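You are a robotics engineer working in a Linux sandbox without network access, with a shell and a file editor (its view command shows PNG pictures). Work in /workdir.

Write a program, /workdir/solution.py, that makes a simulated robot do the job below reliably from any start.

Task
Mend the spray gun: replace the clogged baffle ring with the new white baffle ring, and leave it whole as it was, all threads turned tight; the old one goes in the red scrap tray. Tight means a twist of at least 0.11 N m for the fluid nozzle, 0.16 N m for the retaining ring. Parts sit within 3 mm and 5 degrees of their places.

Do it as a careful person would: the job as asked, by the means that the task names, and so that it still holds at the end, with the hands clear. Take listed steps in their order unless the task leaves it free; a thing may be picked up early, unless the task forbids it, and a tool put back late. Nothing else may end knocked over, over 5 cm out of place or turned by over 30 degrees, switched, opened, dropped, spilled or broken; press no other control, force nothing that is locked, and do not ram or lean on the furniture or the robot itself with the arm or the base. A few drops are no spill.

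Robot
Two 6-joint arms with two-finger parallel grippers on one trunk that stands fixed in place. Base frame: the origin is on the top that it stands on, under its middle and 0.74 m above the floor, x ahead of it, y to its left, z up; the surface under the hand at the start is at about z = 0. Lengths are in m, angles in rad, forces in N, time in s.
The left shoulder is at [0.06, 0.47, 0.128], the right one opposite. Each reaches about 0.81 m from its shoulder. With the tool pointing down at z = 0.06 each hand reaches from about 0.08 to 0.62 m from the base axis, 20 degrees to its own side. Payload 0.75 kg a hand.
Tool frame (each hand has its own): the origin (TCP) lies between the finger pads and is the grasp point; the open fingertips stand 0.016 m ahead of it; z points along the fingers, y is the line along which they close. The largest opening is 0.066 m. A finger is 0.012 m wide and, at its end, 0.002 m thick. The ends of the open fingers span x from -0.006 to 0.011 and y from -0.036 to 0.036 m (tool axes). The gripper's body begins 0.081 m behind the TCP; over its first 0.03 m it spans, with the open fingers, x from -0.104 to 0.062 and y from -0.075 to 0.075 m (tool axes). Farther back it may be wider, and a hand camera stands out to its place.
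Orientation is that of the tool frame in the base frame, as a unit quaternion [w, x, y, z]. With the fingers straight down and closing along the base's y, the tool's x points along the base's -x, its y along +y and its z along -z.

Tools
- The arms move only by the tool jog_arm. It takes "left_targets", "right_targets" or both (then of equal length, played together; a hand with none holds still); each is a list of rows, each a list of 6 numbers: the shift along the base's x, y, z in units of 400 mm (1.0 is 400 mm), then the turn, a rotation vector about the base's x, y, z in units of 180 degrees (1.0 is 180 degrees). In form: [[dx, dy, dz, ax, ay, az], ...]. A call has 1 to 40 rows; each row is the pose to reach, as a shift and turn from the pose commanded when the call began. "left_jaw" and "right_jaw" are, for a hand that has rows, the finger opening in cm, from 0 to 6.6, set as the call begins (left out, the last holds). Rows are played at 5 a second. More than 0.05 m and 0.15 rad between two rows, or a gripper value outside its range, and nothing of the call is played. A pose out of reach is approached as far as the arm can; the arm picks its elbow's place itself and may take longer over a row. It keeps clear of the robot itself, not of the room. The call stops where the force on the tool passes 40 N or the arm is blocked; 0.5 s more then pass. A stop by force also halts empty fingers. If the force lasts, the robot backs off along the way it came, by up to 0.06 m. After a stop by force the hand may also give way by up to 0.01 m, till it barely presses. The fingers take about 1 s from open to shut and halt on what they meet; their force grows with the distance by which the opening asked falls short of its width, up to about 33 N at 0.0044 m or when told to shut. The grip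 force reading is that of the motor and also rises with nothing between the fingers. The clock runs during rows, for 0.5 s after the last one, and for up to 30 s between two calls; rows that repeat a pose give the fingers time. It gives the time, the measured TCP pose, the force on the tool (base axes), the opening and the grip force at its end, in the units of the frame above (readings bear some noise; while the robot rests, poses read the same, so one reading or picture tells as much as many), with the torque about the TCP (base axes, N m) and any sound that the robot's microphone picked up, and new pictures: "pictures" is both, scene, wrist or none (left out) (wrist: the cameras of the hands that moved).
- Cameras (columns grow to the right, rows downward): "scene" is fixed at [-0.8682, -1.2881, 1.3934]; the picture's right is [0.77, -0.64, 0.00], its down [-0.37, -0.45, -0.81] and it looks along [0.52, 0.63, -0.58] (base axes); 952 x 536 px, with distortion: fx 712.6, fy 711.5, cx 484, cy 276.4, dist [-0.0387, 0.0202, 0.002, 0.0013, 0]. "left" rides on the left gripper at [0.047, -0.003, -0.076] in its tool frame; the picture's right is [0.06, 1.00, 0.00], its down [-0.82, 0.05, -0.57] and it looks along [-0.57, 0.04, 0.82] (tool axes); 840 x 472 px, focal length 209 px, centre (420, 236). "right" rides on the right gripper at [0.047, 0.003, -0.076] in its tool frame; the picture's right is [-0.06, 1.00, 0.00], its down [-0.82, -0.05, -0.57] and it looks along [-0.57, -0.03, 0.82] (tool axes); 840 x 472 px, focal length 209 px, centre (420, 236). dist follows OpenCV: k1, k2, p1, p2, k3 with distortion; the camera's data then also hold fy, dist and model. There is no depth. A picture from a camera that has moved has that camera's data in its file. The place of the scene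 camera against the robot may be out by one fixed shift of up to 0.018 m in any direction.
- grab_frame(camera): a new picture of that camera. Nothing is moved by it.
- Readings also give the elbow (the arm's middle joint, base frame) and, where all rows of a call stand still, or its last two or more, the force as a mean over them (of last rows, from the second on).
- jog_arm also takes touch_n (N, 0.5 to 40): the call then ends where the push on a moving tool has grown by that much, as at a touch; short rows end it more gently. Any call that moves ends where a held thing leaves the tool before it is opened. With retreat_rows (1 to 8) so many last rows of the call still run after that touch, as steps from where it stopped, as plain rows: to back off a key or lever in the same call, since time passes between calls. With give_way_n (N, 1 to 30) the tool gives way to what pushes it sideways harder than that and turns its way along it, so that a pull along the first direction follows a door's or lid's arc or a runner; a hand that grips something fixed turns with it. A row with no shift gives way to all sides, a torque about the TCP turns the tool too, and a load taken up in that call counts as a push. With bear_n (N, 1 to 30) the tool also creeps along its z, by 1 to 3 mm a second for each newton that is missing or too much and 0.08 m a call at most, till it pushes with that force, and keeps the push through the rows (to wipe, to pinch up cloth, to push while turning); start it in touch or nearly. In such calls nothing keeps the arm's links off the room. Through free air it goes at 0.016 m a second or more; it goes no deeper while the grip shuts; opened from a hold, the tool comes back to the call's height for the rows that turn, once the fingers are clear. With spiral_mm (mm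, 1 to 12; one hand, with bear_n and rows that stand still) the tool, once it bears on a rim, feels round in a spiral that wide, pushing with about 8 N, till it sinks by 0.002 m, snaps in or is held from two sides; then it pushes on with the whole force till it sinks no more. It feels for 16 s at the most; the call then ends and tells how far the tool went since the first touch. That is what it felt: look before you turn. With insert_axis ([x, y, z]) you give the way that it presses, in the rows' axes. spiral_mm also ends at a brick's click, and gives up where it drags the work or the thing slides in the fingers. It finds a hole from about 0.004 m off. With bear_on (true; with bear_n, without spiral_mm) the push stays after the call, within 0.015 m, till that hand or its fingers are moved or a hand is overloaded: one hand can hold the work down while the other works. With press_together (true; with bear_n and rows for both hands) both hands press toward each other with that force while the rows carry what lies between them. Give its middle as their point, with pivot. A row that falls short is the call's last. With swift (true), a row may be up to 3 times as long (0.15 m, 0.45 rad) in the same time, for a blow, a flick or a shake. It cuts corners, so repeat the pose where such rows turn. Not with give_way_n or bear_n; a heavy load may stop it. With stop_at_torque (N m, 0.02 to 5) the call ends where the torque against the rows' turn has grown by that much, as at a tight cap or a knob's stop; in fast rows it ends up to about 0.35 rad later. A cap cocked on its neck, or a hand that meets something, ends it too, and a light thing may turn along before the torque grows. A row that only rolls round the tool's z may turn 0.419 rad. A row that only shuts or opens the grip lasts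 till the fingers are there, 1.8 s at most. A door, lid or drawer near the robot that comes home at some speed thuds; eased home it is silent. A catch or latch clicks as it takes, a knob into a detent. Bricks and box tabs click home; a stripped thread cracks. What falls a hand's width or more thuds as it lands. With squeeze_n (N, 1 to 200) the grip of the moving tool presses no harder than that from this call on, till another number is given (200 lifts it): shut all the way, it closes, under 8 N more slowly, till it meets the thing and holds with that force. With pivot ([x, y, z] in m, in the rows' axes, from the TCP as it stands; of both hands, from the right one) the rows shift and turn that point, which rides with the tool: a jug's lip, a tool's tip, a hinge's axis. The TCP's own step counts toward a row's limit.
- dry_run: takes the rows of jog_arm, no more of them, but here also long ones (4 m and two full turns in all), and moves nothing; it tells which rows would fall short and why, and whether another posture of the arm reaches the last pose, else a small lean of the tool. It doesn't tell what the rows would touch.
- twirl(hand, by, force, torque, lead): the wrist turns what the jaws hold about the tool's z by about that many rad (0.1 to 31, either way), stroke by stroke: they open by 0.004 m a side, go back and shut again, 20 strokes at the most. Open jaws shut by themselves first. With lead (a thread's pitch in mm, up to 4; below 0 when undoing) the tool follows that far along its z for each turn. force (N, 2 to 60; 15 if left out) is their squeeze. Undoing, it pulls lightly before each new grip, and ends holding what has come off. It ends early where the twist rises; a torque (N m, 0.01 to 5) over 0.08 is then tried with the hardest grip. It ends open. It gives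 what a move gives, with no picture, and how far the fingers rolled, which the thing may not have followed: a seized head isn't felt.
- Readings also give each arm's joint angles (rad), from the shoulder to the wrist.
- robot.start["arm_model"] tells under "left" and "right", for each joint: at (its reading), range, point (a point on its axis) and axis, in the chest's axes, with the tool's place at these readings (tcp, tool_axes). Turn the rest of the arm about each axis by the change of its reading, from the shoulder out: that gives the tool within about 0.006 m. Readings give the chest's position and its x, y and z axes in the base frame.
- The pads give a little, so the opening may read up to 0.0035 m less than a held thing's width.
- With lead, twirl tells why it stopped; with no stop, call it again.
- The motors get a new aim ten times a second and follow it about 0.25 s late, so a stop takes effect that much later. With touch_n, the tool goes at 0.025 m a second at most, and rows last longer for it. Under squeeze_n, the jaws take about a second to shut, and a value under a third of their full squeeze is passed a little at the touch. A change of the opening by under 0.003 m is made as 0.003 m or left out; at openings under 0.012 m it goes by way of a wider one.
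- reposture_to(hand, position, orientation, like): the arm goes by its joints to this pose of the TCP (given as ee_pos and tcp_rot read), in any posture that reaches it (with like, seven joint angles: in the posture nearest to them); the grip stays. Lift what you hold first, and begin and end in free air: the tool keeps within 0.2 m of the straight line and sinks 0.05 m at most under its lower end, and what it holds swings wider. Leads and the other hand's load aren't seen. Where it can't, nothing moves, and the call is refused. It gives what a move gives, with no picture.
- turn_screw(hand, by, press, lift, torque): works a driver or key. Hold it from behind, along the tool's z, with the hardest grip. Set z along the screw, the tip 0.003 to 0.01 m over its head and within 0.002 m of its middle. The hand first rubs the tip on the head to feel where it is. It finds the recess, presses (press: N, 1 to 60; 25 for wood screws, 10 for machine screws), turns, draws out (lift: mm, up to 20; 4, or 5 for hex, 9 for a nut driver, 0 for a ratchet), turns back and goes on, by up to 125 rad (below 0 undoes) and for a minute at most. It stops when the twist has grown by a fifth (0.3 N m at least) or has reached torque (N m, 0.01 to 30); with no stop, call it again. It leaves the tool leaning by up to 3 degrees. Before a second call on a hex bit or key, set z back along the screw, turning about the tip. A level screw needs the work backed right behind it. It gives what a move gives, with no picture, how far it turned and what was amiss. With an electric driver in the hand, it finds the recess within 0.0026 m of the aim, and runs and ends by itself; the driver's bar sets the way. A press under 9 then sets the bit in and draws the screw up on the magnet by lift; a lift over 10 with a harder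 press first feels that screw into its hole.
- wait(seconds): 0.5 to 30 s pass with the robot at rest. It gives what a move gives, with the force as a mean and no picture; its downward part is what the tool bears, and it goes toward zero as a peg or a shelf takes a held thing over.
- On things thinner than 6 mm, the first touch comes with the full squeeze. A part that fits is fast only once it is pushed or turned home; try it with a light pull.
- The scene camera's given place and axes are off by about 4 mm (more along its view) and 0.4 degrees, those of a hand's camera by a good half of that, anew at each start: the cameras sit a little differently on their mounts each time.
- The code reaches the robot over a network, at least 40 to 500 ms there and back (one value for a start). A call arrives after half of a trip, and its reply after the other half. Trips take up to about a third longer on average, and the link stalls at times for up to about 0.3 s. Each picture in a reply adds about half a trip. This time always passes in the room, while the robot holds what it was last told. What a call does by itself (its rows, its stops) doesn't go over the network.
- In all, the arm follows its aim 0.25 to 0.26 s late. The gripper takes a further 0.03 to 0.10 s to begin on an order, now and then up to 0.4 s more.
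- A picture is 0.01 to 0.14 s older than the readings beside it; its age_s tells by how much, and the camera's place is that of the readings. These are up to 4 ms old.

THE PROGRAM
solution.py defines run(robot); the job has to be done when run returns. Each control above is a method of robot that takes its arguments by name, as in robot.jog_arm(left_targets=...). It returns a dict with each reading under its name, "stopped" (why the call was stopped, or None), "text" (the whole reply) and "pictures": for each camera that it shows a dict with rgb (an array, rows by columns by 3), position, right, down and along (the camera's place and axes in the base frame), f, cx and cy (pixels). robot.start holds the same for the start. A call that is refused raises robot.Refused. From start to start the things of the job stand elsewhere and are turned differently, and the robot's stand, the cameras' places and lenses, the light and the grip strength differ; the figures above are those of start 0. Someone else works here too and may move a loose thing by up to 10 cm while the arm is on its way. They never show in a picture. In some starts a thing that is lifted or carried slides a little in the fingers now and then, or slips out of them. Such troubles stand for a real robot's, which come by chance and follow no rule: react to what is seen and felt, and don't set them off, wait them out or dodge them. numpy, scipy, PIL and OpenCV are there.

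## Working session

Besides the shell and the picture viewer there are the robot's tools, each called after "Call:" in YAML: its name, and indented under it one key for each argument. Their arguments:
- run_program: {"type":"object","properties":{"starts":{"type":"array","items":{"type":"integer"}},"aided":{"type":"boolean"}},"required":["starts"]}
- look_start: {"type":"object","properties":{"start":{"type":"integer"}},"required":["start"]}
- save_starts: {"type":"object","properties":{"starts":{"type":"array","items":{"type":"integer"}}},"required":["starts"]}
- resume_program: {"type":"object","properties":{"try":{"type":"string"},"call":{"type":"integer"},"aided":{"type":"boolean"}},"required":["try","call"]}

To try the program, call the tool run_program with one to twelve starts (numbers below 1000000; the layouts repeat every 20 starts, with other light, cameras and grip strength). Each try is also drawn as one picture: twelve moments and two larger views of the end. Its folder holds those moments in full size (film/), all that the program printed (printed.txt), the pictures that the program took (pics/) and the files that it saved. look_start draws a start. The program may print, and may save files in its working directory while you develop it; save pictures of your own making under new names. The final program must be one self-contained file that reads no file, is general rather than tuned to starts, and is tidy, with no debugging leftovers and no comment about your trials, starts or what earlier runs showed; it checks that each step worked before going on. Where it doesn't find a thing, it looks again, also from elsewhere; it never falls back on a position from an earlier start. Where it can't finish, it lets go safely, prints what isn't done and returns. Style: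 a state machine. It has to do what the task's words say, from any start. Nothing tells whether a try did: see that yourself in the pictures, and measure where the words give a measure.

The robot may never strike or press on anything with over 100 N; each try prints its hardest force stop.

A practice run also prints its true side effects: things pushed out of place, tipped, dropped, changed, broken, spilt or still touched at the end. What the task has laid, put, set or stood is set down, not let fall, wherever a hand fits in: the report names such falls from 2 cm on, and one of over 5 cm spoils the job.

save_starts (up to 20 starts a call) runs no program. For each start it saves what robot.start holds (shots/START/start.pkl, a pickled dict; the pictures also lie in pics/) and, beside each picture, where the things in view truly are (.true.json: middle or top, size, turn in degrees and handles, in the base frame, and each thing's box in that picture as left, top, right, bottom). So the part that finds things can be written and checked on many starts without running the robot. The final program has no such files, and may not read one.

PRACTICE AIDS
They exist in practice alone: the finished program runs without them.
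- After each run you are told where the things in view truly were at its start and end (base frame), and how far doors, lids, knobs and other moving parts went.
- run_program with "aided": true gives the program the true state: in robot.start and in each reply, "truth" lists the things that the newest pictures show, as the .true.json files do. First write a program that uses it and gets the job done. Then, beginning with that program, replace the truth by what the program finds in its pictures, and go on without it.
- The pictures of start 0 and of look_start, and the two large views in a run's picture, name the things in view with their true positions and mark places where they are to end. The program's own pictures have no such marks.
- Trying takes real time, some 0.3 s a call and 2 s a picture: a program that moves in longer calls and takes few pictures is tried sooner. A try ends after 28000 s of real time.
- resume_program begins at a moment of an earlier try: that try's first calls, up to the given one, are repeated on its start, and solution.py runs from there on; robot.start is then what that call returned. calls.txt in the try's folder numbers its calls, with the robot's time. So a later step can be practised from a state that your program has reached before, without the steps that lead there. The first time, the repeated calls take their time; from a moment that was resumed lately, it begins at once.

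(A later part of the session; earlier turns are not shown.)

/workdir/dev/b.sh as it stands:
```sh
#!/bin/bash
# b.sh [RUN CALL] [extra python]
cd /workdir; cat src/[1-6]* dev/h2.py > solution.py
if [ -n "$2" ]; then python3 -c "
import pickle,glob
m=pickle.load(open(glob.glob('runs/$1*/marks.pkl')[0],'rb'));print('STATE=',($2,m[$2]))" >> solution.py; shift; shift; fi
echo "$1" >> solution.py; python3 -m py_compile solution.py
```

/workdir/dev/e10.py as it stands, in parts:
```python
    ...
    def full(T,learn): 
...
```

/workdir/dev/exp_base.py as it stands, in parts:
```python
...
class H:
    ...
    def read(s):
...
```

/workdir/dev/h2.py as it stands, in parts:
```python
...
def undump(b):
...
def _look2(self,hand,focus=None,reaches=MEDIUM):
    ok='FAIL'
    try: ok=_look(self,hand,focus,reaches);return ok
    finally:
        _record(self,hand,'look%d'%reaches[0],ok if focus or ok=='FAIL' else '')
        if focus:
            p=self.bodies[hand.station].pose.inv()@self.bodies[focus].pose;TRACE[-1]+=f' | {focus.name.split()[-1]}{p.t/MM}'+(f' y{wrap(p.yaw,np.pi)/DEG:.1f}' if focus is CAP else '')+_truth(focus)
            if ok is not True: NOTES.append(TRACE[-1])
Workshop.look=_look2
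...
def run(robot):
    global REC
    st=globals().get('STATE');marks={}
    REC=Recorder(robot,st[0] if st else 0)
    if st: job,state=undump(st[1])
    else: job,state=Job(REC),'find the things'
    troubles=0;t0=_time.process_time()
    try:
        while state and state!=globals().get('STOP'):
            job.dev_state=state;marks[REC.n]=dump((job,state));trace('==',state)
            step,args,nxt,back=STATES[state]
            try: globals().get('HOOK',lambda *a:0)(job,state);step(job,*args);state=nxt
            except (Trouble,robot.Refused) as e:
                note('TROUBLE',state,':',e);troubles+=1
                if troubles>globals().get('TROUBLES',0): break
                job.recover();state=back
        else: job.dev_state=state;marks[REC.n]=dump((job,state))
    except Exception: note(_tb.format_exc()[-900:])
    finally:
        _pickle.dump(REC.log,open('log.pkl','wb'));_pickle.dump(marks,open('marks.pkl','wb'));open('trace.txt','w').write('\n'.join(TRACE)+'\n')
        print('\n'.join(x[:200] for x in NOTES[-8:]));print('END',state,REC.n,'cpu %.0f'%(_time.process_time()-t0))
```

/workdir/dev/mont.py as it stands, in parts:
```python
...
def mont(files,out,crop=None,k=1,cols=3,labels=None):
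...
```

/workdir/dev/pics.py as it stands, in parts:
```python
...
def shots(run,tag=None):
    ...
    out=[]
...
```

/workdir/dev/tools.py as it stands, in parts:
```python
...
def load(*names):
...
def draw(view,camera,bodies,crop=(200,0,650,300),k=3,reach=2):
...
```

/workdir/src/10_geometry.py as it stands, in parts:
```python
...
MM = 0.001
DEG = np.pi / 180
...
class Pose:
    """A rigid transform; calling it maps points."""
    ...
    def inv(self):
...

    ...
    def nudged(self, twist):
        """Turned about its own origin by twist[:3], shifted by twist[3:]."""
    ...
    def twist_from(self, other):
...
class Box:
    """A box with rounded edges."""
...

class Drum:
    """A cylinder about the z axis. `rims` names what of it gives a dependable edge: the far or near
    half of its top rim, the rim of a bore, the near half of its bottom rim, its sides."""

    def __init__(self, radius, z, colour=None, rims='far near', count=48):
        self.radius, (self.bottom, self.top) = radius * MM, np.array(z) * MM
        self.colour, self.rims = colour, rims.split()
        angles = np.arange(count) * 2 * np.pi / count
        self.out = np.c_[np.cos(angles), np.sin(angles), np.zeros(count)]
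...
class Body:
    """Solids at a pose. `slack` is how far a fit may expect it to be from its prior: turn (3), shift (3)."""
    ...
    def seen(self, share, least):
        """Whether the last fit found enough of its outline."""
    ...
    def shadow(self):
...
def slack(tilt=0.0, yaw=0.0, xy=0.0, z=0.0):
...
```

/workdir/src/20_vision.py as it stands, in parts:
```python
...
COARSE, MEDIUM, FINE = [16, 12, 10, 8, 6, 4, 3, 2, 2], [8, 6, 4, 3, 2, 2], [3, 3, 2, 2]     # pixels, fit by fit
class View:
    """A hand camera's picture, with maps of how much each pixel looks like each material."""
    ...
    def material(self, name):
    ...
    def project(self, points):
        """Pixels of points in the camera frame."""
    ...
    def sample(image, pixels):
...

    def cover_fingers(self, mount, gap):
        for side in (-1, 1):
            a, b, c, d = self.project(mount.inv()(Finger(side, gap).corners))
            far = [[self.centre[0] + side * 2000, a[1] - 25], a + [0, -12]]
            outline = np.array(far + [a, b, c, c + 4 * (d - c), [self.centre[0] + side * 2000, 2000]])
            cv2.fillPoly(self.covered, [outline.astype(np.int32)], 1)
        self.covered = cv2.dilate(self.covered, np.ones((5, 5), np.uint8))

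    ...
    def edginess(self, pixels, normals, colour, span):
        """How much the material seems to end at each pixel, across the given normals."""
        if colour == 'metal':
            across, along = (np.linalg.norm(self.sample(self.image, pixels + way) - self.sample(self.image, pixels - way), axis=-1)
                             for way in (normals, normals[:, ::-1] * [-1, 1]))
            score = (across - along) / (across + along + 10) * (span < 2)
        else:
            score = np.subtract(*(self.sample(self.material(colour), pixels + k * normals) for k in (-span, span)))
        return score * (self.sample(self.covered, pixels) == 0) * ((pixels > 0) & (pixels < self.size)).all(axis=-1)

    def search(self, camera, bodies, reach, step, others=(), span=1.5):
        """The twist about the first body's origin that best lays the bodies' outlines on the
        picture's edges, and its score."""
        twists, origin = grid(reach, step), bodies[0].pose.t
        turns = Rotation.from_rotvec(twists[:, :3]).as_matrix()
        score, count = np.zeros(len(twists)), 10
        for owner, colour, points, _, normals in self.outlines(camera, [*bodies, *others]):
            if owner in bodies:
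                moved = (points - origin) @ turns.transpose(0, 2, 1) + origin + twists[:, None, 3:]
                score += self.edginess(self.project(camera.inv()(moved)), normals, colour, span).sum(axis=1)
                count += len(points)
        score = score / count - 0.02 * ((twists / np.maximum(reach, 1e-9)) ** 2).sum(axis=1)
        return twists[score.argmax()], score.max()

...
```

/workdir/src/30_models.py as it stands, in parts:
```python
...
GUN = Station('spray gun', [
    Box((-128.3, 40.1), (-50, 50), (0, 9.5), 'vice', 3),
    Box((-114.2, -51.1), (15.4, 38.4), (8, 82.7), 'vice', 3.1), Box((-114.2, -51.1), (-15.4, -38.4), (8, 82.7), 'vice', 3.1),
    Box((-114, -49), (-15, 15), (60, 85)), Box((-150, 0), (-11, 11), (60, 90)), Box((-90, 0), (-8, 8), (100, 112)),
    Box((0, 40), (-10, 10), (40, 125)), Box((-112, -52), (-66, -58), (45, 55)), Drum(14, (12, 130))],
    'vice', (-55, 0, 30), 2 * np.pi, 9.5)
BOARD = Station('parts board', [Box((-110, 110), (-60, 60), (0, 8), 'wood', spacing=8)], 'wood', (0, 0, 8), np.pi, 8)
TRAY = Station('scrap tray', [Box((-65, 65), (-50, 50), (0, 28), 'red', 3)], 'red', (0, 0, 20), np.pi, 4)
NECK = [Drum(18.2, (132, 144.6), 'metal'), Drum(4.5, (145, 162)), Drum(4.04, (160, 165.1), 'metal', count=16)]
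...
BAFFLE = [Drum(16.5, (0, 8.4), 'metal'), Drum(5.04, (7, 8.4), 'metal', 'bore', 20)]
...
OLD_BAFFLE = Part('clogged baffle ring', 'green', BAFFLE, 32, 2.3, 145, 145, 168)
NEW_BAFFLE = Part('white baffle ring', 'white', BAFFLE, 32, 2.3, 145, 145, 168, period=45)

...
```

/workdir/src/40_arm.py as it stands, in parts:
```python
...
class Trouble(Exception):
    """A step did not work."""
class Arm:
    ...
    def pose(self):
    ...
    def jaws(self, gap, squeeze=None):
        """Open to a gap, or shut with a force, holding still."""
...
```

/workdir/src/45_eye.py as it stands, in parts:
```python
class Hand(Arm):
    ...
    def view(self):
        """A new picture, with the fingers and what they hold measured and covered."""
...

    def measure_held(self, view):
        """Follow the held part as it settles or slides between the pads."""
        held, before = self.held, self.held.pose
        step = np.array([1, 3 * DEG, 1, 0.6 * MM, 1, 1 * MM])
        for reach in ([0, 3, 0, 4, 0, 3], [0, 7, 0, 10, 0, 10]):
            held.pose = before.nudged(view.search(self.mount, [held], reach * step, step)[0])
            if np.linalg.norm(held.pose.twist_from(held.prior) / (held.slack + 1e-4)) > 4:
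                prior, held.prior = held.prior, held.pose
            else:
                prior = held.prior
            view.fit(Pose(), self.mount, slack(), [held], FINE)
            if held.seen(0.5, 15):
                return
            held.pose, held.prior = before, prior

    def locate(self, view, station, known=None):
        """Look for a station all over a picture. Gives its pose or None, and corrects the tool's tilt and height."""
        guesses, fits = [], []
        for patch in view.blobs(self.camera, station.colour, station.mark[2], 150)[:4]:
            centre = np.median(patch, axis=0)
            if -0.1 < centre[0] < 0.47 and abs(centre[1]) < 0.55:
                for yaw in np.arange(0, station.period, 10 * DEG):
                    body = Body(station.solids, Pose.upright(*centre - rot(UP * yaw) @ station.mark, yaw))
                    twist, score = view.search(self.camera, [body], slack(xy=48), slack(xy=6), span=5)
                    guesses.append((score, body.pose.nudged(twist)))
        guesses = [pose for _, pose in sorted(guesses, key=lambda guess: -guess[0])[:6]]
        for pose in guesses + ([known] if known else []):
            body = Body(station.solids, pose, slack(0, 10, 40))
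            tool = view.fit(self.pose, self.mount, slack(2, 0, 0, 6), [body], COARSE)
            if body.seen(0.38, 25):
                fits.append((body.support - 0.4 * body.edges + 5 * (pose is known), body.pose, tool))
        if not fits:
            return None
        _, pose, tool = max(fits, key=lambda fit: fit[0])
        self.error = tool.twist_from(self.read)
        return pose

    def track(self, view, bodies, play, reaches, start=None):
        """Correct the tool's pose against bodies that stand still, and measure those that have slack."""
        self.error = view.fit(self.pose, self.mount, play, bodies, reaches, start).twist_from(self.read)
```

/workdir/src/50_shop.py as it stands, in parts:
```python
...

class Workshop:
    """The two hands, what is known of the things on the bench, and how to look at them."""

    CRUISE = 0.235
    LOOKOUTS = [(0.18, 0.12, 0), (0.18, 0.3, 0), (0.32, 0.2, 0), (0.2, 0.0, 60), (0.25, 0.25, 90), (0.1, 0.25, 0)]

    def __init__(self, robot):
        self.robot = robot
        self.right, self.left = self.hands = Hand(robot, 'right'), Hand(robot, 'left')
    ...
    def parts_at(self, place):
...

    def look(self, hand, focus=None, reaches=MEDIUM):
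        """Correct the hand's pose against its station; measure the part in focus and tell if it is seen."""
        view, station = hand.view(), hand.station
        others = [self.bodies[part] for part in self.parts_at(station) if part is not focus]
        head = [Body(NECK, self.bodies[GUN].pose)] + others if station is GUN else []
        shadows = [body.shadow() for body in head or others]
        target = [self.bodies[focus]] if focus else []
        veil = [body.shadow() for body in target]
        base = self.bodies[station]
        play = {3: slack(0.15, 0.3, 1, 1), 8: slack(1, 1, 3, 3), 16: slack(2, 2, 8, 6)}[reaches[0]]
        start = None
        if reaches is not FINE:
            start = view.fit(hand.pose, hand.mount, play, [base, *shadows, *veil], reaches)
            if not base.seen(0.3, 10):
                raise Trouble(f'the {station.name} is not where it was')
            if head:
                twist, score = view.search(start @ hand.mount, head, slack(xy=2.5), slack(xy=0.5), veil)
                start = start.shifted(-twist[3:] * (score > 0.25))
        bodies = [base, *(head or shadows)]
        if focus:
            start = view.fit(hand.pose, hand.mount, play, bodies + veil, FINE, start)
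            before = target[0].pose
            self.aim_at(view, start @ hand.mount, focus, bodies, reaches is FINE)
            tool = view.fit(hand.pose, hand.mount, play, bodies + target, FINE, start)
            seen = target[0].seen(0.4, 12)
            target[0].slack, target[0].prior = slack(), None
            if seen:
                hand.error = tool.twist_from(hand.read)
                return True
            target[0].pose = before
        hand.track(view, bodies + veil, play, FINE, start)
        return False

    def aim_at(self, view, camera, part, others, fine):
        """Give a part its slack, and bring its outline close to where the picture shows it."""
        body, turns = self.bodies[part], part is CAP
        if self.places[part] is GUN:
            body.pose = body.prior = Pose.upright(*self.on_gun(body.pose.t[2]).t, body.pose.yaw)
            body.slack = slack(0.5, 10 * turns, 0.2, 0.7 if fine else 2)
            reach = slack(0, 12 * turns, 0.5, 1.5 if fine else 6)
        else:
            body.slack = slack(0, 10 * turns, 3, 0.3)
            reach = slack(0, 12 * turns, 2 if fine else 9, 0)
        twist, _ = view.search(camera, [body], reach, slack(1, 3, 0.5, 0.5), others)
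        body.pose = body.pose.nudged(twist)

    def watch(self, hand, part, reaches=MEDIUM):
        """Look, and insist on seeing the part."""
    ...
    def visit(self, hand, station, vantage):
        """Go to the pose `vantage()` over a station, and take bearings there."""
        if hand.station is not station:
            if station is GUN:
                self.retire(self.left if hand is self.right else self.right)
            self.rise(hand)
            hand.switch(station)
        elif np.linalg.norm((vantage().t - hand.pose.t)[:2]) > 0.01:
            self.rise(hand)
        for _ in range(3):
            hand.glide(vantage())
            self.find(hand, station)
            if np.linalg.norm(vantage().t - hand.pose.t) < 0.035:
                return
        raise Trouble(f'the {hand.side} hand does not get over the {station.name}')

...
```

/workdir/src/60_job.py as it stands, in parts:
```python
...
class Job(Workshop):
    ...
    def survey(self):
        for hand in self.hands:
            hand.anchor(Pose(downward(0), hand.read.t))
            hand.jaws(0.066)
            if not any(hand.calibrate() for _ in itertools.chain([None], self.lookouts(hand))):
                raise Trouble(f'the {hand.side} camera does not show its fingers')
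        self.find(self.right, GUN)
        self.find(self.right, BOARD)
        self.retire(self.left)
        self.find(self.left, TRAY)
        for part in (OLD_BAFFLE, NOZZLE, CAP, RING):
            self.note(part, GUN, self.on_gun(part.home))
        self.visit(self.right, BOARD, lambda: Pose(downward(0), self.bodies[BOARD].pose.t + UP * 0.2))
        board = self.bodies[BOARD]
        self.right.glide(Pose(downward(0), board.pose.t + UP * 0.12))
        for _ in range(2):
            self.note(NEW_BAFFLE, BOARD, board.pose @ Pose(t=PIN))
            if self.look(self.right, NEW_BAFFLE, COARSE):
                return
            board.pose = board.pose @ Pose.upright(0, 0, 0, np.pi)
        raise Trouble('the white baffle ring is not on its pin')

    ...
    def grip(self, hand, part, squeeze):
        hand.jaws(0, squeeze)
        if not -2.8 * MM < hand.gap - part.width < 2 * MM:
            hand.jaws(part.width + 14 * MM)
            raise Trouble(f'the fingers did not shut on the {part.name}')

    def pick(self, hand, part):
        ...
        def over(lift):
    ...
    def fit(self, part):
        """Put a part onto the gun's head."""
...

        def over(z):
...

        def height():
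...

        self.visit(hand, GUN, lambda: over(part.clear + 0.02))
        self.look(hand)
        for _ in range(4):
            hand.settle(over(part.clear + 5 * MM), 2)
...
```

```bash
cd /workdir && python3 - <<'E'
p='src/10_geometry.py';s=open(p).read()
s=s.replace("class Drum:",'''class Basin(Box):
    """A box that is open at the top."""

    def hides(self, eye, points):
        return np.zeros(len(points), bool)


class Drum:''')
open(p,'w').write(s)
p='src/30_models.py';s=open(p).read()
s=s.replace("[Box((-65, 65)","[Basin((-65, 65)")
s=s.replace("'white', BAFFLE,","'white', list(BAFFLE),")
open(p,'w').write(s)
p='src/45_eye.py';s=open(p).read()
a=s.index('    def measure_held');b=s.index('    def locate')
s=s[:a]+'''    def measure_held(self, view):
        """Follow the held part as it settles between the pads; where it fits badly, see if it has slid."""
        step = np.array([1, 3 * DEG, 1, 0.6 * MM, 1, 1 * MM])

        def fitted(steps, prior):
            twist, _ = view.search(self.mount, [self.held], steps * step, step)
            body = Body(self.held.solids, self.held.pose.nudged(twist), self.held.slack)
            body.prior = prior or body.pose
            view.fit(Pose(), self.mount, slack(), [body], FINE)
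            return body

        settled = fitted(np.array([0, 0, 0, 3, 0, 1]), self.held.prior)
        if not settled.seen(0.7, 15):
            slid = fitted(np.array([0, 7, 0, 10, 0, 10]), None)
            if slid.seen(0.55, 1.2 * settled.support + 4):
                settled = slid
        if settled.seen(0.4, 12):
            self.held = settled
'''+'\n'+s[b:]
open(p,'w').write(s)
E
sed -i 's/for part in (OLD_BAFFLE/for part in (OLD_BAFFLE/' src/60_job.py
python3 - <<'E'
p='/workdir/dev/h2.py';s=open(p).read()
s=s.replace("    if st: job,state=undump(st[1])\n","    if st:\n        job,state=undump(st[1])\n        for k,b in job.bodies.items(): b.solids=k.solids\n")
open(p,'w').write(s)
E
dev/b.sh 023 244
```

```text
(no output)
```

Call:
resume_program:
  try: "023_start9"
  call: 244
  aided: true

```text
start 9: the program ran to its end; ended at 481 s after 7 calls; force stops 0; side effects: none; picture: runs/024_start9/film.png
truly, at the start (base frame, m): spray gun vice middle [0.196, 0.033, 0.083], turned -83.0 degrees; white baffle ring middle [0.27, -0.223, 0.019], turned -99.0 degrees; brass air cap middle [0.21, -0.021, 0.173], turned -83.0 degrees; fluid nozzle middle [0.21, -0.021, 0.167], turned -83.0 degrees; retaining ring middle [0.21, -0.021, 0.149], turned -83.0 degrees; red scrap tray inside top [0.232, 0.271, 0.004], turned -106.0 degrees; spray gun leaflet middle [0.496, -0.059, 0.133], turned -97.0 degrees; gun parts board middle [0.238, -0.293, 0.011], turned -99.0 degrees; red scrap tray middle [0.232, 0.271, 0.014], turned -106.0 degrees
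truly, at the end (base frame, m): spray gun vice middle [0.196, 0.032, 0.083], turned -83.0 degrees; white baffle ring middle [0.27, -0.223, 0.019], turned -99.0 degrees; brass air cap middle [0.232, -0.326, 0.027], turned -43.0 degrees; fluid nozzle middle [0.243, -0.273, 0.022], turned -26.0 degrees; retaining ring middle [0.229, -0.373, 0.02], turned -29.0 degrees; clogged baffle ring middle [0.21, -0.021, 0.15], turned -83.0 degrees; red scrap tray inside top [0.232, 0.271, 0.004], turned -106.0 degrees; spray gun leaflet middle [0.496, -0.059, 0.133], turned -97.0 degrees; gun parts board middle [0.239, -0.293, 0.011], turned -99.0 degrees; red scrap tray middle [0.232, 0.271, 0.014], turned -106.0 degrees; first print browser page middle [0.312, -0.742, 0.553], turned to -44.0 degrees (shut -55.0, open 55.0)
truly, parts that move: first print browser page turns from -55 (shut) to 55 (open) degrees: -44 at the start, -44 to -44 on the way, -44 at the end
 250 l look16 False rel[ -8.5 -19.5 193.7] h149 GUN44/85 NEC9/33 | ring[  0.  -0. 145.] true [210. -21.] z145 y-83 t0
 251 l look16 False rel[ -8.4 -19.6 192.9] h149 GUN43/86 NEC9/33 | ring[  0.  -0. 145.] true [210. -21.] z145 y-83 t0
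 251 TROUBLE scrap the old baffle : the clogged baffle ring is not where it was
END scrap the old baffle 251 cpu 2
```

```bash
cd /workdir && cat > dev/ov2.py <<'E'
import sys;sys.path.insert(0,'/workdir/dev')
from pics import *
load('10','20','30')
# ov2.py RUN n0 n1 [crop] [k]
run=glob.glob(f'/workdir/runs/{sys.argv[1]}*')[0][9:];ns=eval(sys.argv[2])
crop=eval(sys.argv[3]) if len(sys.argv)>3 else (200,0,640,280);k=int(sys.argv[4]) if len(sys.argv)>4 else 2
ims=[];lab=[]
for d,p in shots(run):
    if d['n'] not in ns: continue
    v=View(p)
    if 'fit' in d and len(sys.argv)<6:
        W=Pose(*d['fit'][:2]);M=Pose(*d['fit'][2:]);v.cover_fingers(M,d['gap'])
        B=[Body(eval(n).solids,Pose(R,t)) for n,R,t in d['bodies']]
        B+=[Body(NECK,Pose(R,t)) for n,R,t in d['bodies'] if n=='GUN']
        if d['held']: B.append(Body(eval(d['held'][0]).solids,W@Pose(*d['held'][1:])))
        ims.append(draw(v,W@M,B,crop=crop,k=k))
    else: ims.append(draw(v,Pose(),[],crop=crop,k=k))
    lab.append(f"{d['n']} {d.get('tag')}")
mont(ims,'/workdir/v/a.png',cols=max(1,1800//((crop[2]-crop[0])*k)),labels=lab)
E
cat runs/024_start9/trace.txt; python3 dev/ov2.py 024 'range(244,251)'
```

```text
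 244 == scrap the old baffle
 248 l sight spray gun True [220.  -36.3] -83 err[-3.3 -2.4 -0.   0.   0.  -4.8] rel[ -4.3 -14.7 199.3] h150 
 250 l look16 False rel[ -8.5 -19.5 193.7] h149 GUN44/85 NEC9/33 | ring[  0.  -0. 145.] true [210. -21.] z145 y-83 t0
 251 l look16 False rel[ -8.4 -19.6 192.9] h149 GUN43/86 NEC9/33 | ring[  0.  -0. 145.] true [210. -21.] z145 y-83 t0
 251 TROUBLE scrap the old baffle : the clogged baffle ring is not where it was
```

View /workdir/v/a.png

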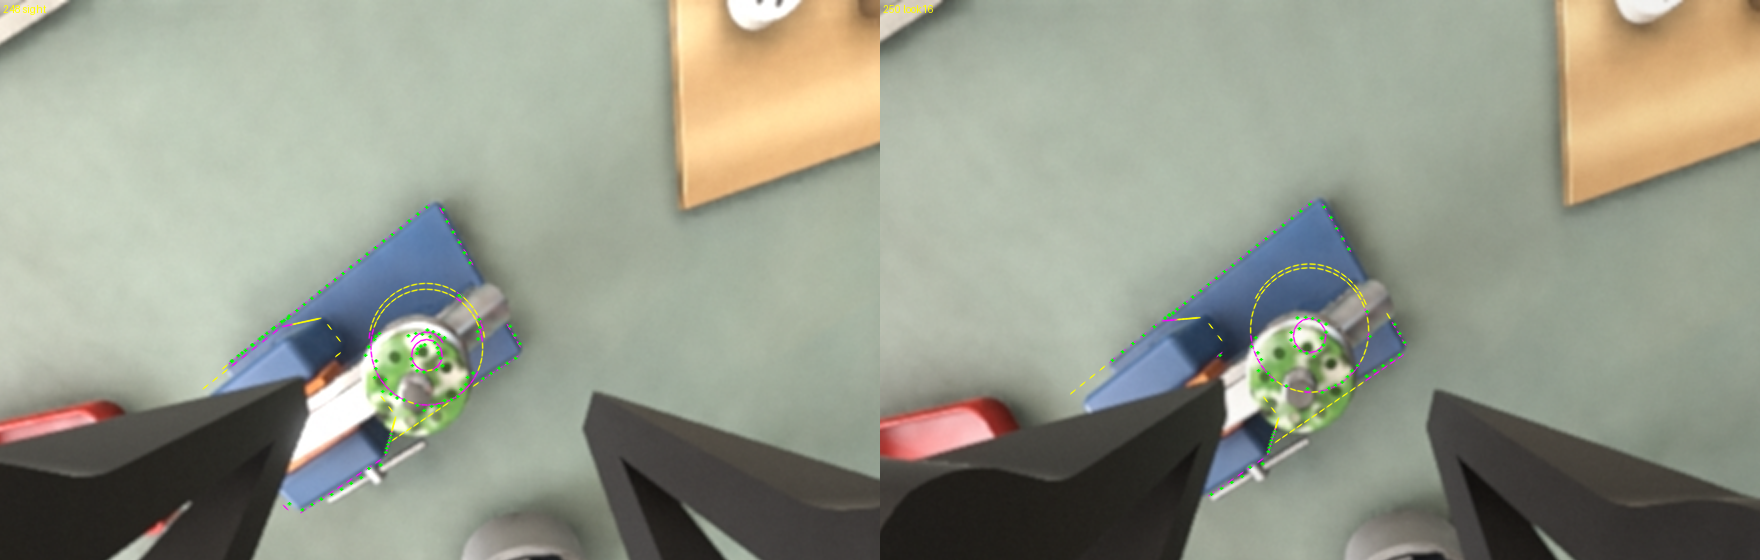

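```bash
cd /workdir && python3 - <<'E'
p='src/20_vision.py';s=open(p).read()
s=s.replace("""            across, along = (np.linalg.norm(self.sample(self.image, pixels + way) - self.sample(self.image, pixels - way), axis=-1)
                             for way in (normals, normals[:, ::-1] * [-1, 1]))
            score = (across - along) / (across + along + 10) * (span < 2)
        else:
            score = np.subtract(*(self.sample(self.material(colour), pixels + k * normals) for k in (-span, span)))
""","""            across, along = (np.linalg.norm(self.change(self.image, pixels, span * way), axis=-1)
                             for way in (normals, normals[:, ::-1] * [-1, 1]))
            score = (across - along) / (across + along + 10 * span)
        else:
            score = self.change(self.material(colour), pixels, (span + 0.5) * normals)
""")
s=s.replace("    def cover_fingers(","""    def change(self, image, pixels, way):
        return self.sample(image, pixels - way) - self.sample(image, pixels + way)

    def cover_fingers(""")
s=s.replace("others=(), span=1.5)","others=(), span=1.0)")
open(p,'w').write(s)
p='src/45_eye.py';s=open(p).read()
s=s.replace("        guesses, fits = [], []\n","        self.error = self.error * [1, 1, 0, 0, 0, 1]\n        guesses, fits = [], []\n").replace("span=5","span=4.5")
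open(p,'w').write(s)
p='src/50_shop.py';s=open(p).read()
a=s.index('    def look(');b=s.index('    def aim_at')
s=s[:a]+'''    def look(self, hand, focus=None, reaches=MEDIUM):
        """Correct the hand's pose against its station; measure the part in focus and tell if it is seen."""
        view, station = hand.view(), hand.station
        base, target = self.bodies[station], [self.bodies[focus]] if focus else []
        others = [self.bodies[part] for part in self.parts_at(station) if part is not focus]
        others = [Body(NECK, base.pose)] + others if station is GUN else [body.shadow() for body in others]
        play, start = PLAY[reaches[0]], hand.pose
        if reaches is not FINE:
            start = view.fit(start, hand.mount, play, [base] + [body.shadow() for body in others + target], reaches)
            if station is GUN:
                start = self.centre_head(view, start, hand.mount, others + target, reaches is COARSE)
        tool = view.fit(hand.pose, hand.mount, play, [base] + others + [body.shadow() for body in target],
                        FINE if reaches is FINE else MEDIUM[2:], start)
        if reaches is not FINE and not base.seen(0.3, 10):
            raise Trouble(f'the {station.name} is not where it was')
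        seen = False
        if focus:
            body, before = target[0], target[0].pose
            self.aim_at(view, tool @ hand.mount, focus, [base] + others, reaches is FINE)
            closer = view.fit(hand.pose, hand.mount, play, [base] + others + target, FINE, tool)
            seen, body.slack, body.prior = body.seen(0.4, 12), slack(), None
            tool, body.pose = (closer, body.pose) if seen else (tool, before)
        hand.error = tool.twist_from(hand.read)
        return seen

    @staticmethod
    def centre_head(view, tool, mount, head, wide):
        """The vice alone leaves the tilt in doubt: swing the tool about its foot till the head fits too."""
        for reach, step, span in [(slack(7, z=6), slack(0.4, z=3), 2)] * wide + [(slack(1), slack(0.2), 1)]:
            twist, score = view.search(tool @ mount, head, reach, step, span=span)
            if score > 0.2:
                tool = head[0].pose @ head[0].pose.nudged(twist).inv() @ tool
        return tool

'''+s[b:]
s=s.replace("            if np.linalg.norm(vantage().t - hand.pose.t) < 0.035:\n                return\n","            if np.linalg.norm(vantage().t - hand.pose.t) < 0.035:\n                return\n")
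s=s.replace("class Workshop:","""PLAY = {FINE[0]: slack(0.15, 0.3, 1, 1), MEDIUM[0]: slack(1, 1, 3, 3), COARSE[0]: slack(3, 2, 12, 6)}


class Workshop:""")
open(p,'w').write(s)
p='src/45_eye.py';s=open(p).read()
s=s[:s.index('\n    def track(')]
open(p,'w').write(s)
p='src/60_job.py';s=open(p).read()
s=s.replace("""        self.visit(hand, GUN, lambda: over(part.clear + 0.02))
        self.look(hand)
""","""        self.visit(hand, GUN, lambda: over(part.clear + 0.02))
        self.look(hand, reaches=COARSE)
""")
s=s.replace("""        hand.jaws(part.width + 14 * MM)
        self.watch(hand, part)
        return hand""","""        hand.jaws(part.width + 14 * MM)
        self.watch(hand, part, COARSE)
        return hand""")
open(p,'w').write(s)
E
dev/b.sh 023 244
```

```text
(no output)
```

Call:
resume_program:
  try: "023_start9"
  call: 244
  aided: true

```text
start 9: the program ran to its end; ended at 736 s after 196 calls; force stops 0; side effects: sg nozzle is still touched; picture: runs/025_start9/film.png
truly, at the start (base frame, m): spray gun vice middle [0.196, 0.033, 0.083], turned -83.0 degrees; white baffle ring middle [0.27, -0.223, 0.019], turned -99.0 degrees; brass air cap middle [0.21, -0.021, 0.173], turned -83.0 degrees; fluid nozzle middle [0.21, -0.021, 0.167], turned -83.0 degrees; retaining ring middle [0.21, -0.021, 0.149], turned -83.0 degrees; red scrap tray inside top [0.232, 0.271, 0.004], turned -106.0 degrees; spray gun leaflet middle [0.496, -0.059, 0.133], turned -97.0 degrees; gun parts board middle [0.238, -0.293, 0.011], turned -99.0 degrees; red scrap tray middle [0.232, 0.271, 0.014], turned -106.0 degrees
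truly, at the end (base frame, m): spray gun vice middle [0.196, 0.032, 0.083], turned -83.0 degrees; white baffle ring middle [0.21, -0.021, 0.15], turned 7.0 degrees; brass air cap middle [0.232, -0.326, 0.027], turned -43.0 degrees; fluid nozzle middle [0.212, -0.022, 0.181], turned 84.0 degrees; retaining ring middle [0.229, -0.373, 0.02], turned -29.0 degrees; clogged baffle ring middle [0.232, 0.269, 0.009], turned 106.0 degrees; red scrap tray inside top [0.232, 0.271, 0.004], turned -106.0 degrees; spray gun leaflet middle [0.496, -0.059, 0.133], turned -97.0 degrees; red scrap tray middle [0.232, 0.271, 0.014], turned -106.0 degrees; gun parts board middle [0.238, -0.293, 0.011], turned -99.0 degrees
 292 r look8 True rel[-77.6  21.9  44.6] h45 BOA35/35 NEW68/68 | ring[-75.1  20.3  14.3] true [ 270. -223.] z14 y-99 t0
 294 r look8 True rel[-78.4  22.5  33. ] h45 BOA34/34 NEW68/68 | ring[-75.2  20.2  14.3] true [ 270. -223.] z14 y-99 t0
 340 r look8 True rel[ -2.2  -2.4 163.2] h152 GUN51/71 NEC35/39 NEW43/58 | ring[ -0.3   0.3 144.8] true [210. -21.] z145 y7 t0
 346 r look16 True rel[-23.9   5.3  85.9] h45 BOA46/46 NOZ39/62 | nozzle[-20.9   1.2   8. ] true [ 243. -273.] z8 y-26 t0
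 348 r look8 True rel[-24.1   2.7  47.6] h45 BOA39/39 NOZ35/60 | nozzle[-20.9   1.4   8. ] true [ 243. -273.] z8 y-26 t0
 352 r look8 True rel[-23.3   3.8  38.5] h45 BOA37/37 NOZ36/58 | nozzle[-20.5   1.3   8. ] true [ 243. -273.] z8 y-26 t0
 359 r look8 True rel[-23.5   3.2  27.3] h45 BOA34/35 NOZ43/59 | nozzle[-21.1   1.7   7.8] true [ 243. -273.] z8 y-26 t0
 440 TROUBLE fit the nozzle : the fluid nozzle does not go onto the gun
END fit the nozzle 440 cpu 8
```

```bash
cd /workdir && sed -i "s/if ok is not True: NOTES/if not ok or ok=='FAIL': NOTES/" dev/h2.py; awk '$1>=300 && $1<=400' runs/025_start9/trace.txt | cut -c1-230
```

```text
 305 r sight spray gun True [209.7 -25. ] -85 err[-1.6 -1.4  0.   0.   0.  -1.1] rel[ -0.8   9.4 209.7] h154  | held[  1.4  13.1 192. ] tl[-0.7 -0.3] in[ 3.5 -0.2 17.9] 42/54 true [223. -23.] z189 y9 t0
 306 r look16  rel[ -0.8   8.4 210.7] h154 GUN56/75 NEC5/8 | held[  1.5  12.3 193.1] tl[-0.9 -0.5] in[ 3.5 -0.2 17.9] 40/54 true [223. -23.] z189 y9 t0
 309 r look8  rel[ -0.7  -3.  186.8] h152 GUN49/71 NEC17/19 | held[  0.9   0.1 168. ] tl[0.6 0.1] in[ 2.8 -0.2 18.9] 48/55 true [210. -23.] z169 y7 t1
 316 r look3  rel[ -2.2  -3.  187.4] h151 GUN49/71 NEC19/21 | held[ -0.8   0.  168.6] tl[1.2 0.2] in[ 2.8 -0.2 18.9] 51/55 true [210. -21.] z169 y7 t1
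 317 r look3  rel[ -2.3  -3.  187.5] h151 GUN50/71 NEC18/20 | held[ -0.8   0.2 168.9] tl[1.1 0.2] in[ 2.9 -0.2 18.7] 47/55 true [210. -21.] z169 y7 t1
 320 r look3  rel[ -1.7  -3.2 187.3] h151 GUN49/72 NEC18/20 | held[ -0.2  -0.1 168.5] tl[1.  0.3] in[ 2.8 -0.2 18.9] 50/55 true [210. -22.] z169 y7 t1
 326 r look3  rel[ -1.1  -3.3 185.9] h151 GUN51/71 NEC19/21 | held[  0.5  -0.4 166.9] tl[0.8 0.5] in[ 2.7 -0.2 19.1] 49/55 true [210. -23.] z168 y7 t1
 328 r look3  rel[ -0.9  -2.9 183.2] h151 GUN49/70 NEC16/18 | held[  0.9   0.1 164.4] tl[0.2 0.3] in[ 2.8 -0.2 18.9] 48/54 true [210. -23.] z166 y7 t1
 330 r look3  rel[ -1.9  -3.7 176.9] h151 GUN50/70 NEC14/18 | held[  0.1  -1.  158. ] tl[-0.2  1.2] in[ 2.7 -0.2 19. ] 49/55 true [209. -22.] z159 y7 t1
 332 r look3  rel[ -2.6  -2.9 174.3] h151 GUN45/65 NEC17/18 | held[ -0.7  -0.3 155.3] tl[-0.7  0.7] in[ 2.6 -0.1 19.2] 48/54 true [210. -21.] z156 y7 t1
 334 r look3  rel[ -2.3  -2.5 168.8] h151 GUN48/67 NEC14/16 | held[ -0.5   0.  149.5] tl[0.5 1.2] in[ 2.4  0.1 19.5] 43/54 true [210. -21.] z150 y7 t0
 336 r look3  rel[ -2.8  -2.5 168.9] h152 GUN48/67 NEC15/16 | held[ -0.8   0.1 149.7] tl[0.5 1.2] in[ 2.6  0.1 19.3] 37/54 true [210. -21.] z150 y7 t0
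 338 r look3  rel[ -2.6  -2.6 164. ] h152 GUN46/66 NEC9/10 | held[ -0.6   0.  145. ] tl[0.4 1. ] in[ 2.6  0.1 19.1] 42/54 true [210. -21.] z145 y7 t0
 340 r look8 True rel[ -2.2  -2.4 163.2] h152 GUN51/71 NEC35/39 NEW43/58 | ring[ -0.3   0.3 144.8] true [210. -21.] z145 y7 t0
 340 == fit the nozzle
 343 r sight parts board True [ 238.  -293.3] -101 err[-0.7 -0.8 -0.   0.   0.  -0.9] rel[-21.1  -1.4 202.6] h45 
 346 r look16 True rel[-23.9   5.3  85.9] h45 BOA46/46 NOZ39/62 | nozzle[-20.9   1.2   8. ] true [ 243. -273.] z8 y-26 t0
 348 r look8 True rel[-24.1   2.7  47.6] h45 BOA39/39 NOZ35/60 | nozzle[-20.9   1.4   8. ] true [ 243. -273.] z8 y-26 t0
 352 r look8 True rel[-23.3   3.8  38.5] h45 BOA37/37 NOZ36/58 | nozzle[-20.5   1.3   8. ] true [ 243. -273.] z8 y-26 t0
 359 r look8 True rel[-23.5   3.2  27.3] h45 BOA34/35 NOZ43/59 | nozzle[-21.1   1.7   7.8] true [ 243. -273.] z8 y-26 t0
 360 grip fluid nozzle 18.5
 365 r sight spray gun True [231.5 -26.9] -85 err[-1.9 -7.3 -0.   0.   0.  -5.2] rel[ -8.2 -24.6 205.4] h156  | held[ -6.7 -20.7 185.7] tl[-1.1 -4.8] in[ 2.  -0.1 20. ] 33/42 true [209. -20.] z188 y85 t0
 366 r look16  rel[ -2.8  -3.8 205.6] h156 GUN47/69 NEC24/29 NEW24/42 | held[ -1.8  -1.9 185.7] tl[0.2 1. ] in[ 2.  -0.1 20. ] 33/42 true [209. -20.] z188 y85 t0
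 369 r look8  rel[ -1.8  -4.2 193.7] h156 GUN48/70 NEC17/25 NEW19/33 | held[ -0.4  -1.4 174. ] tl[-0.5 -1.3] in[ 2.3 -0.  19.8] 33/42 true [211. -22.] z175 y85 t1
 372 r look3  rel[ -1.7  -2.5 189.9] h156 GUN45/69 NEC17/24 NEW19/27 | held[ -0.7  -0.8 169.5] tl[0.  0.9] in[ 1.7 -0.1 20.4] 34/43 true [213. -22.] z171 y85 t1
 376 r look3  rel[ -0.6  -2.3 189.2] h156 GUN44/69 NEC16/24 NEW17/25 | held[  0.5  -0.5 169. ] tl[-0.2  0.7] in[ 1.8 -0.1 20.3] 33/43 true [214. -23.] z170 y85 t1
 378 r look3  rel[ -1.2  -2.  189.2] h156 GUN44/69 NEC15/24 NEW18/25 | held[ -0.1  -0.1 169. ] tl[-0.1  0.7] in[ 1.8 -0.1 20.2] 36/43 true [214. -23.] z170 y85 t1
 380 r look3  rel[ -1.1  -1.9 185.3] h156 GUN40/64 NEC18/24 NEW17/24 | held[  0.    0.  164.9] tl[-0.2  0.5] in[ 1.8 -0.1 20.3] 31/43 true [214. -23.] z166 y85 t1
 382 r look3  rel[ -1.7  -1.4 184.9] h156 GUN41/64 NEC17/24 NEW17/24 | held[ -0.6   0.5 164.7] tl[-0.2  0.4] in[ 2.  -0.1 20.2] 30/43 true [214. -22.] z165 y85 t1
 384 r look3  rel[ -1.7  -1.2 184.8] h156 GUN39/65 NEC12/24 NEW18/24 | held[ -0.8   1.  164.9] tl[0.8 0.8] in[ 2.  -0.1 19.9] 34/42 true [215. -22.] z165 y85 t1
 387 r look8  rel[ -1.5  -2.5 194.2] h156 GUN45/70 NEC20/24 NEW17/31 | held[ -0.7  -0.7 174. ] tl[0.6 1.3] in[ 1.7 -0.1 20.2] 34/42 true [213. -23.] z173 y85 t2
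 390 r look3  rel[ -0.3  -2.1 186.9] h156 GUN41/65 NEC18/24 NEW17/25 | held[  0.7  -0.1 167. ] tl[0.3 1.1] in[ 1.9 -0.1 20. ] 35/42 true [214. -24.] z166 y85 t1
 395 r look3  rel[ -0.9  -2.6 187.1] h156 GUN41/65 NEC14/24 NEW17/25 | held[  0.   -0.6 167.2] tl[0.6 1.3] in[ 1.9 -0.2 19.9] 37/42 true [213. -23.] z166 y85 t2
 396 r look3  rel[ -0.9  -2.6 186.9] h156 GUN40/65 NEC14/24 NEW16/25 | held[  0.   -0.7 166.9] tl[0.7 1.3] in[ 1.8 -0.2 20. ] 36/42 true [213. -23.] z166 y85 t2
 397 r look3  rel[ -0.8  -2.6 186.7] h156 GUN46/70 NEC15/24 NEW16/25 | held[  0.   -0.7 166.8] tl[0.7 1.3] in[ 1.8 -0.2 20. ] 37/42 true [213. -23.] z166 y85 t2
 399 r look3  rel[ -0.2  -2.9 185.8] h156 GUN42/65 NEC13/24 NEW16/25 | held[  1.  -1. 166.] tl[0.3 1.5] in[ 2.  -0.1 19.8] 37/42 true [213. -24.] z165 y85 t2
```

```bash
cd /workdir && python3 dev/ov2.py 025 '[365,366,369,378,384,397]' '(300,30,540,250)' 3; cp v/a.png v/b.png;  python3 dev/ov2.py 025 '[366,378]' '(330,90,510,230)' 5 raw
```

```text
(no output)
```

View /workdir/v/b.png

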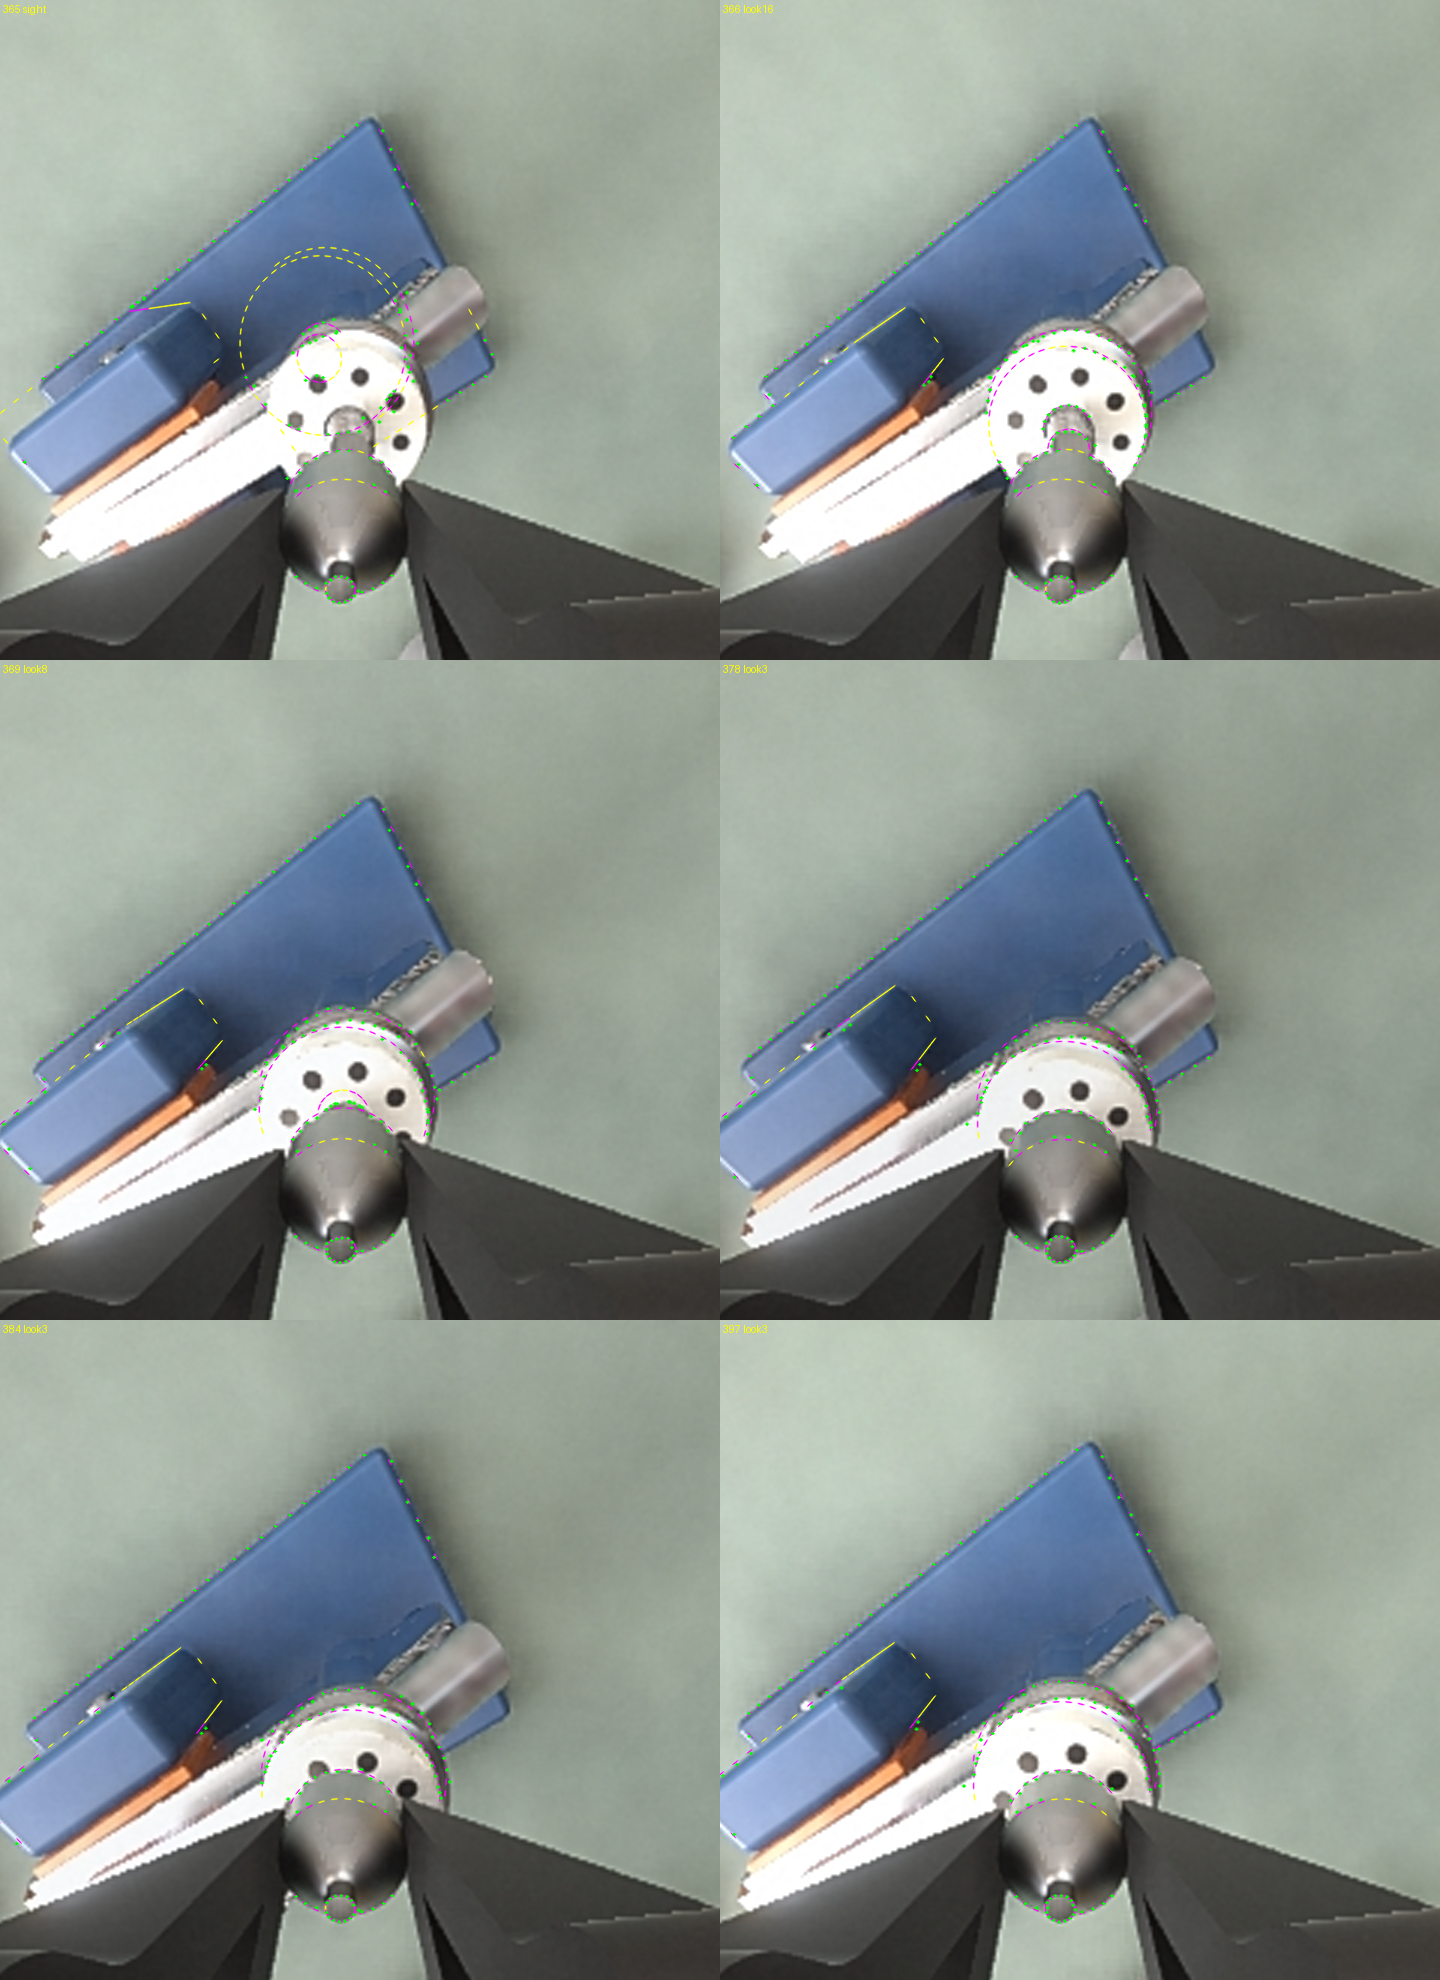

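```bash
cd /workdir && cat > dev/t7.py <<'E'
import sys;sys.path.insert(0,'/workdir/dev')
from pics import *
load('10','20','30')
ims=[];lab=[]
for run,ns,name,z in [('025',[292,294,340],'NEW_BAFFLE',8.4),('023',[255,264],'OLD_BAFFLE',8.4),('025',[285,286,287,288,289],'NEW_BAFFLE',8.4),('017',[],'GUN',144.6)]:
  for d,p in shots(f'runs/{run}_start9'):
    if d['n'] in ns and 'fit' in d:
        v=View(p);W=Pose(*d['fit'][:2]);M=Pose(*d['fit'][2:]);b=[Pose(R,t) for n,R,t in d['bodies'] if n==name]
        if not b: continue
        P=b[0];g=np.arange(-20,20,.1)*MM;X=np.stack([*np.meshgrid(g,-g),np.full((400,400),z*MM)],-1)
        im=v.sample(v.rgb,v.project((W@M).inv()(P(X))));ims.append(im);lab.append(f"{d['n']}")
        m=(cv2.GaussianBlur(im[...,0],(0,0),2)<130).astype(np.uint8);n,l,st,c=cv2.connectedComponentsWithStats(m)
        o=[(np.hypot(*(c[i]-200))/10,np.degrees(np.arctan2(200-c[i][1],c[i][0]-200))%45,np.sqrt(st[i,4]/np.pi)/10) for i in range(1,n) if 200<st[i,4]<1500 and 80<np.hypot(*(c[i]-200))<140]
        if o: print(d['n'],len(o),np.round(np.array(o).T,2).tolist())
mont(ims,'v/a.png',cols=4,labels=lab)
E
python3 dev/t7.py
```

```text
292 8 [[11.62, 11.65, 11.52, 11.5, 11.63, 11.4, 11.56, 11.49], [44.55, 44.93, 44.52, 44.63, 0.44, 0.06, 0.54, 0.63], [1.68, 1.68, 1.64, 1.69, 1.79, 1.72, 1.79, 1.83]]
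294 8 [[11.7, 11.54, 11.68, 11.65, 11.48, 11.38, 11.51, 11.43], [44.55, 44.17, 0.11, 0.58, 44.34, 44.98, 0.63, 0.32], [1.72, 1.62, 1.71, 1.82, 1.72, 1.78, 1.87, 1.95]]
340 8 [[11.58, 11.39, 11.98, 11.08, 11.77, 10.94, 11.46, 11.16], [2.45, 2.7, 0.74, 2.11, 44.32, 0.19, 43.48, 43.57], [1.17, 1.51, 1.43, 1.7, 1.53, 1.68, 1.67, 1.77]]
255 3 [[10.52, 10.8, 11.34], [3.01, 43.21, 43.82], [2.11, 1.6, 1.76]]
287 8 [[11.55, 11.47, 11.45, 11.5, 11.4, 11.39, 11.34, 11.34], [0.1, 0.38, 44.9, 44.51, 0.64, 44.6, 0.5, 44.94], [1.36, 1.37, 1.32, 1.46, 1.43, 1.34, 1.41, 1.45]]
289 8 [[11.53, 11.52, 11.5, 11.48, 11.48, 11.39, 11.43, 11.41], [44.84, 0.04, 44.76, 0.25, 44.83, 0.03, 0.23, 0.08], [1.56, 1.56, 1.51, 1.69, 1.58, 1.59, 1.67, 1.7]]
```

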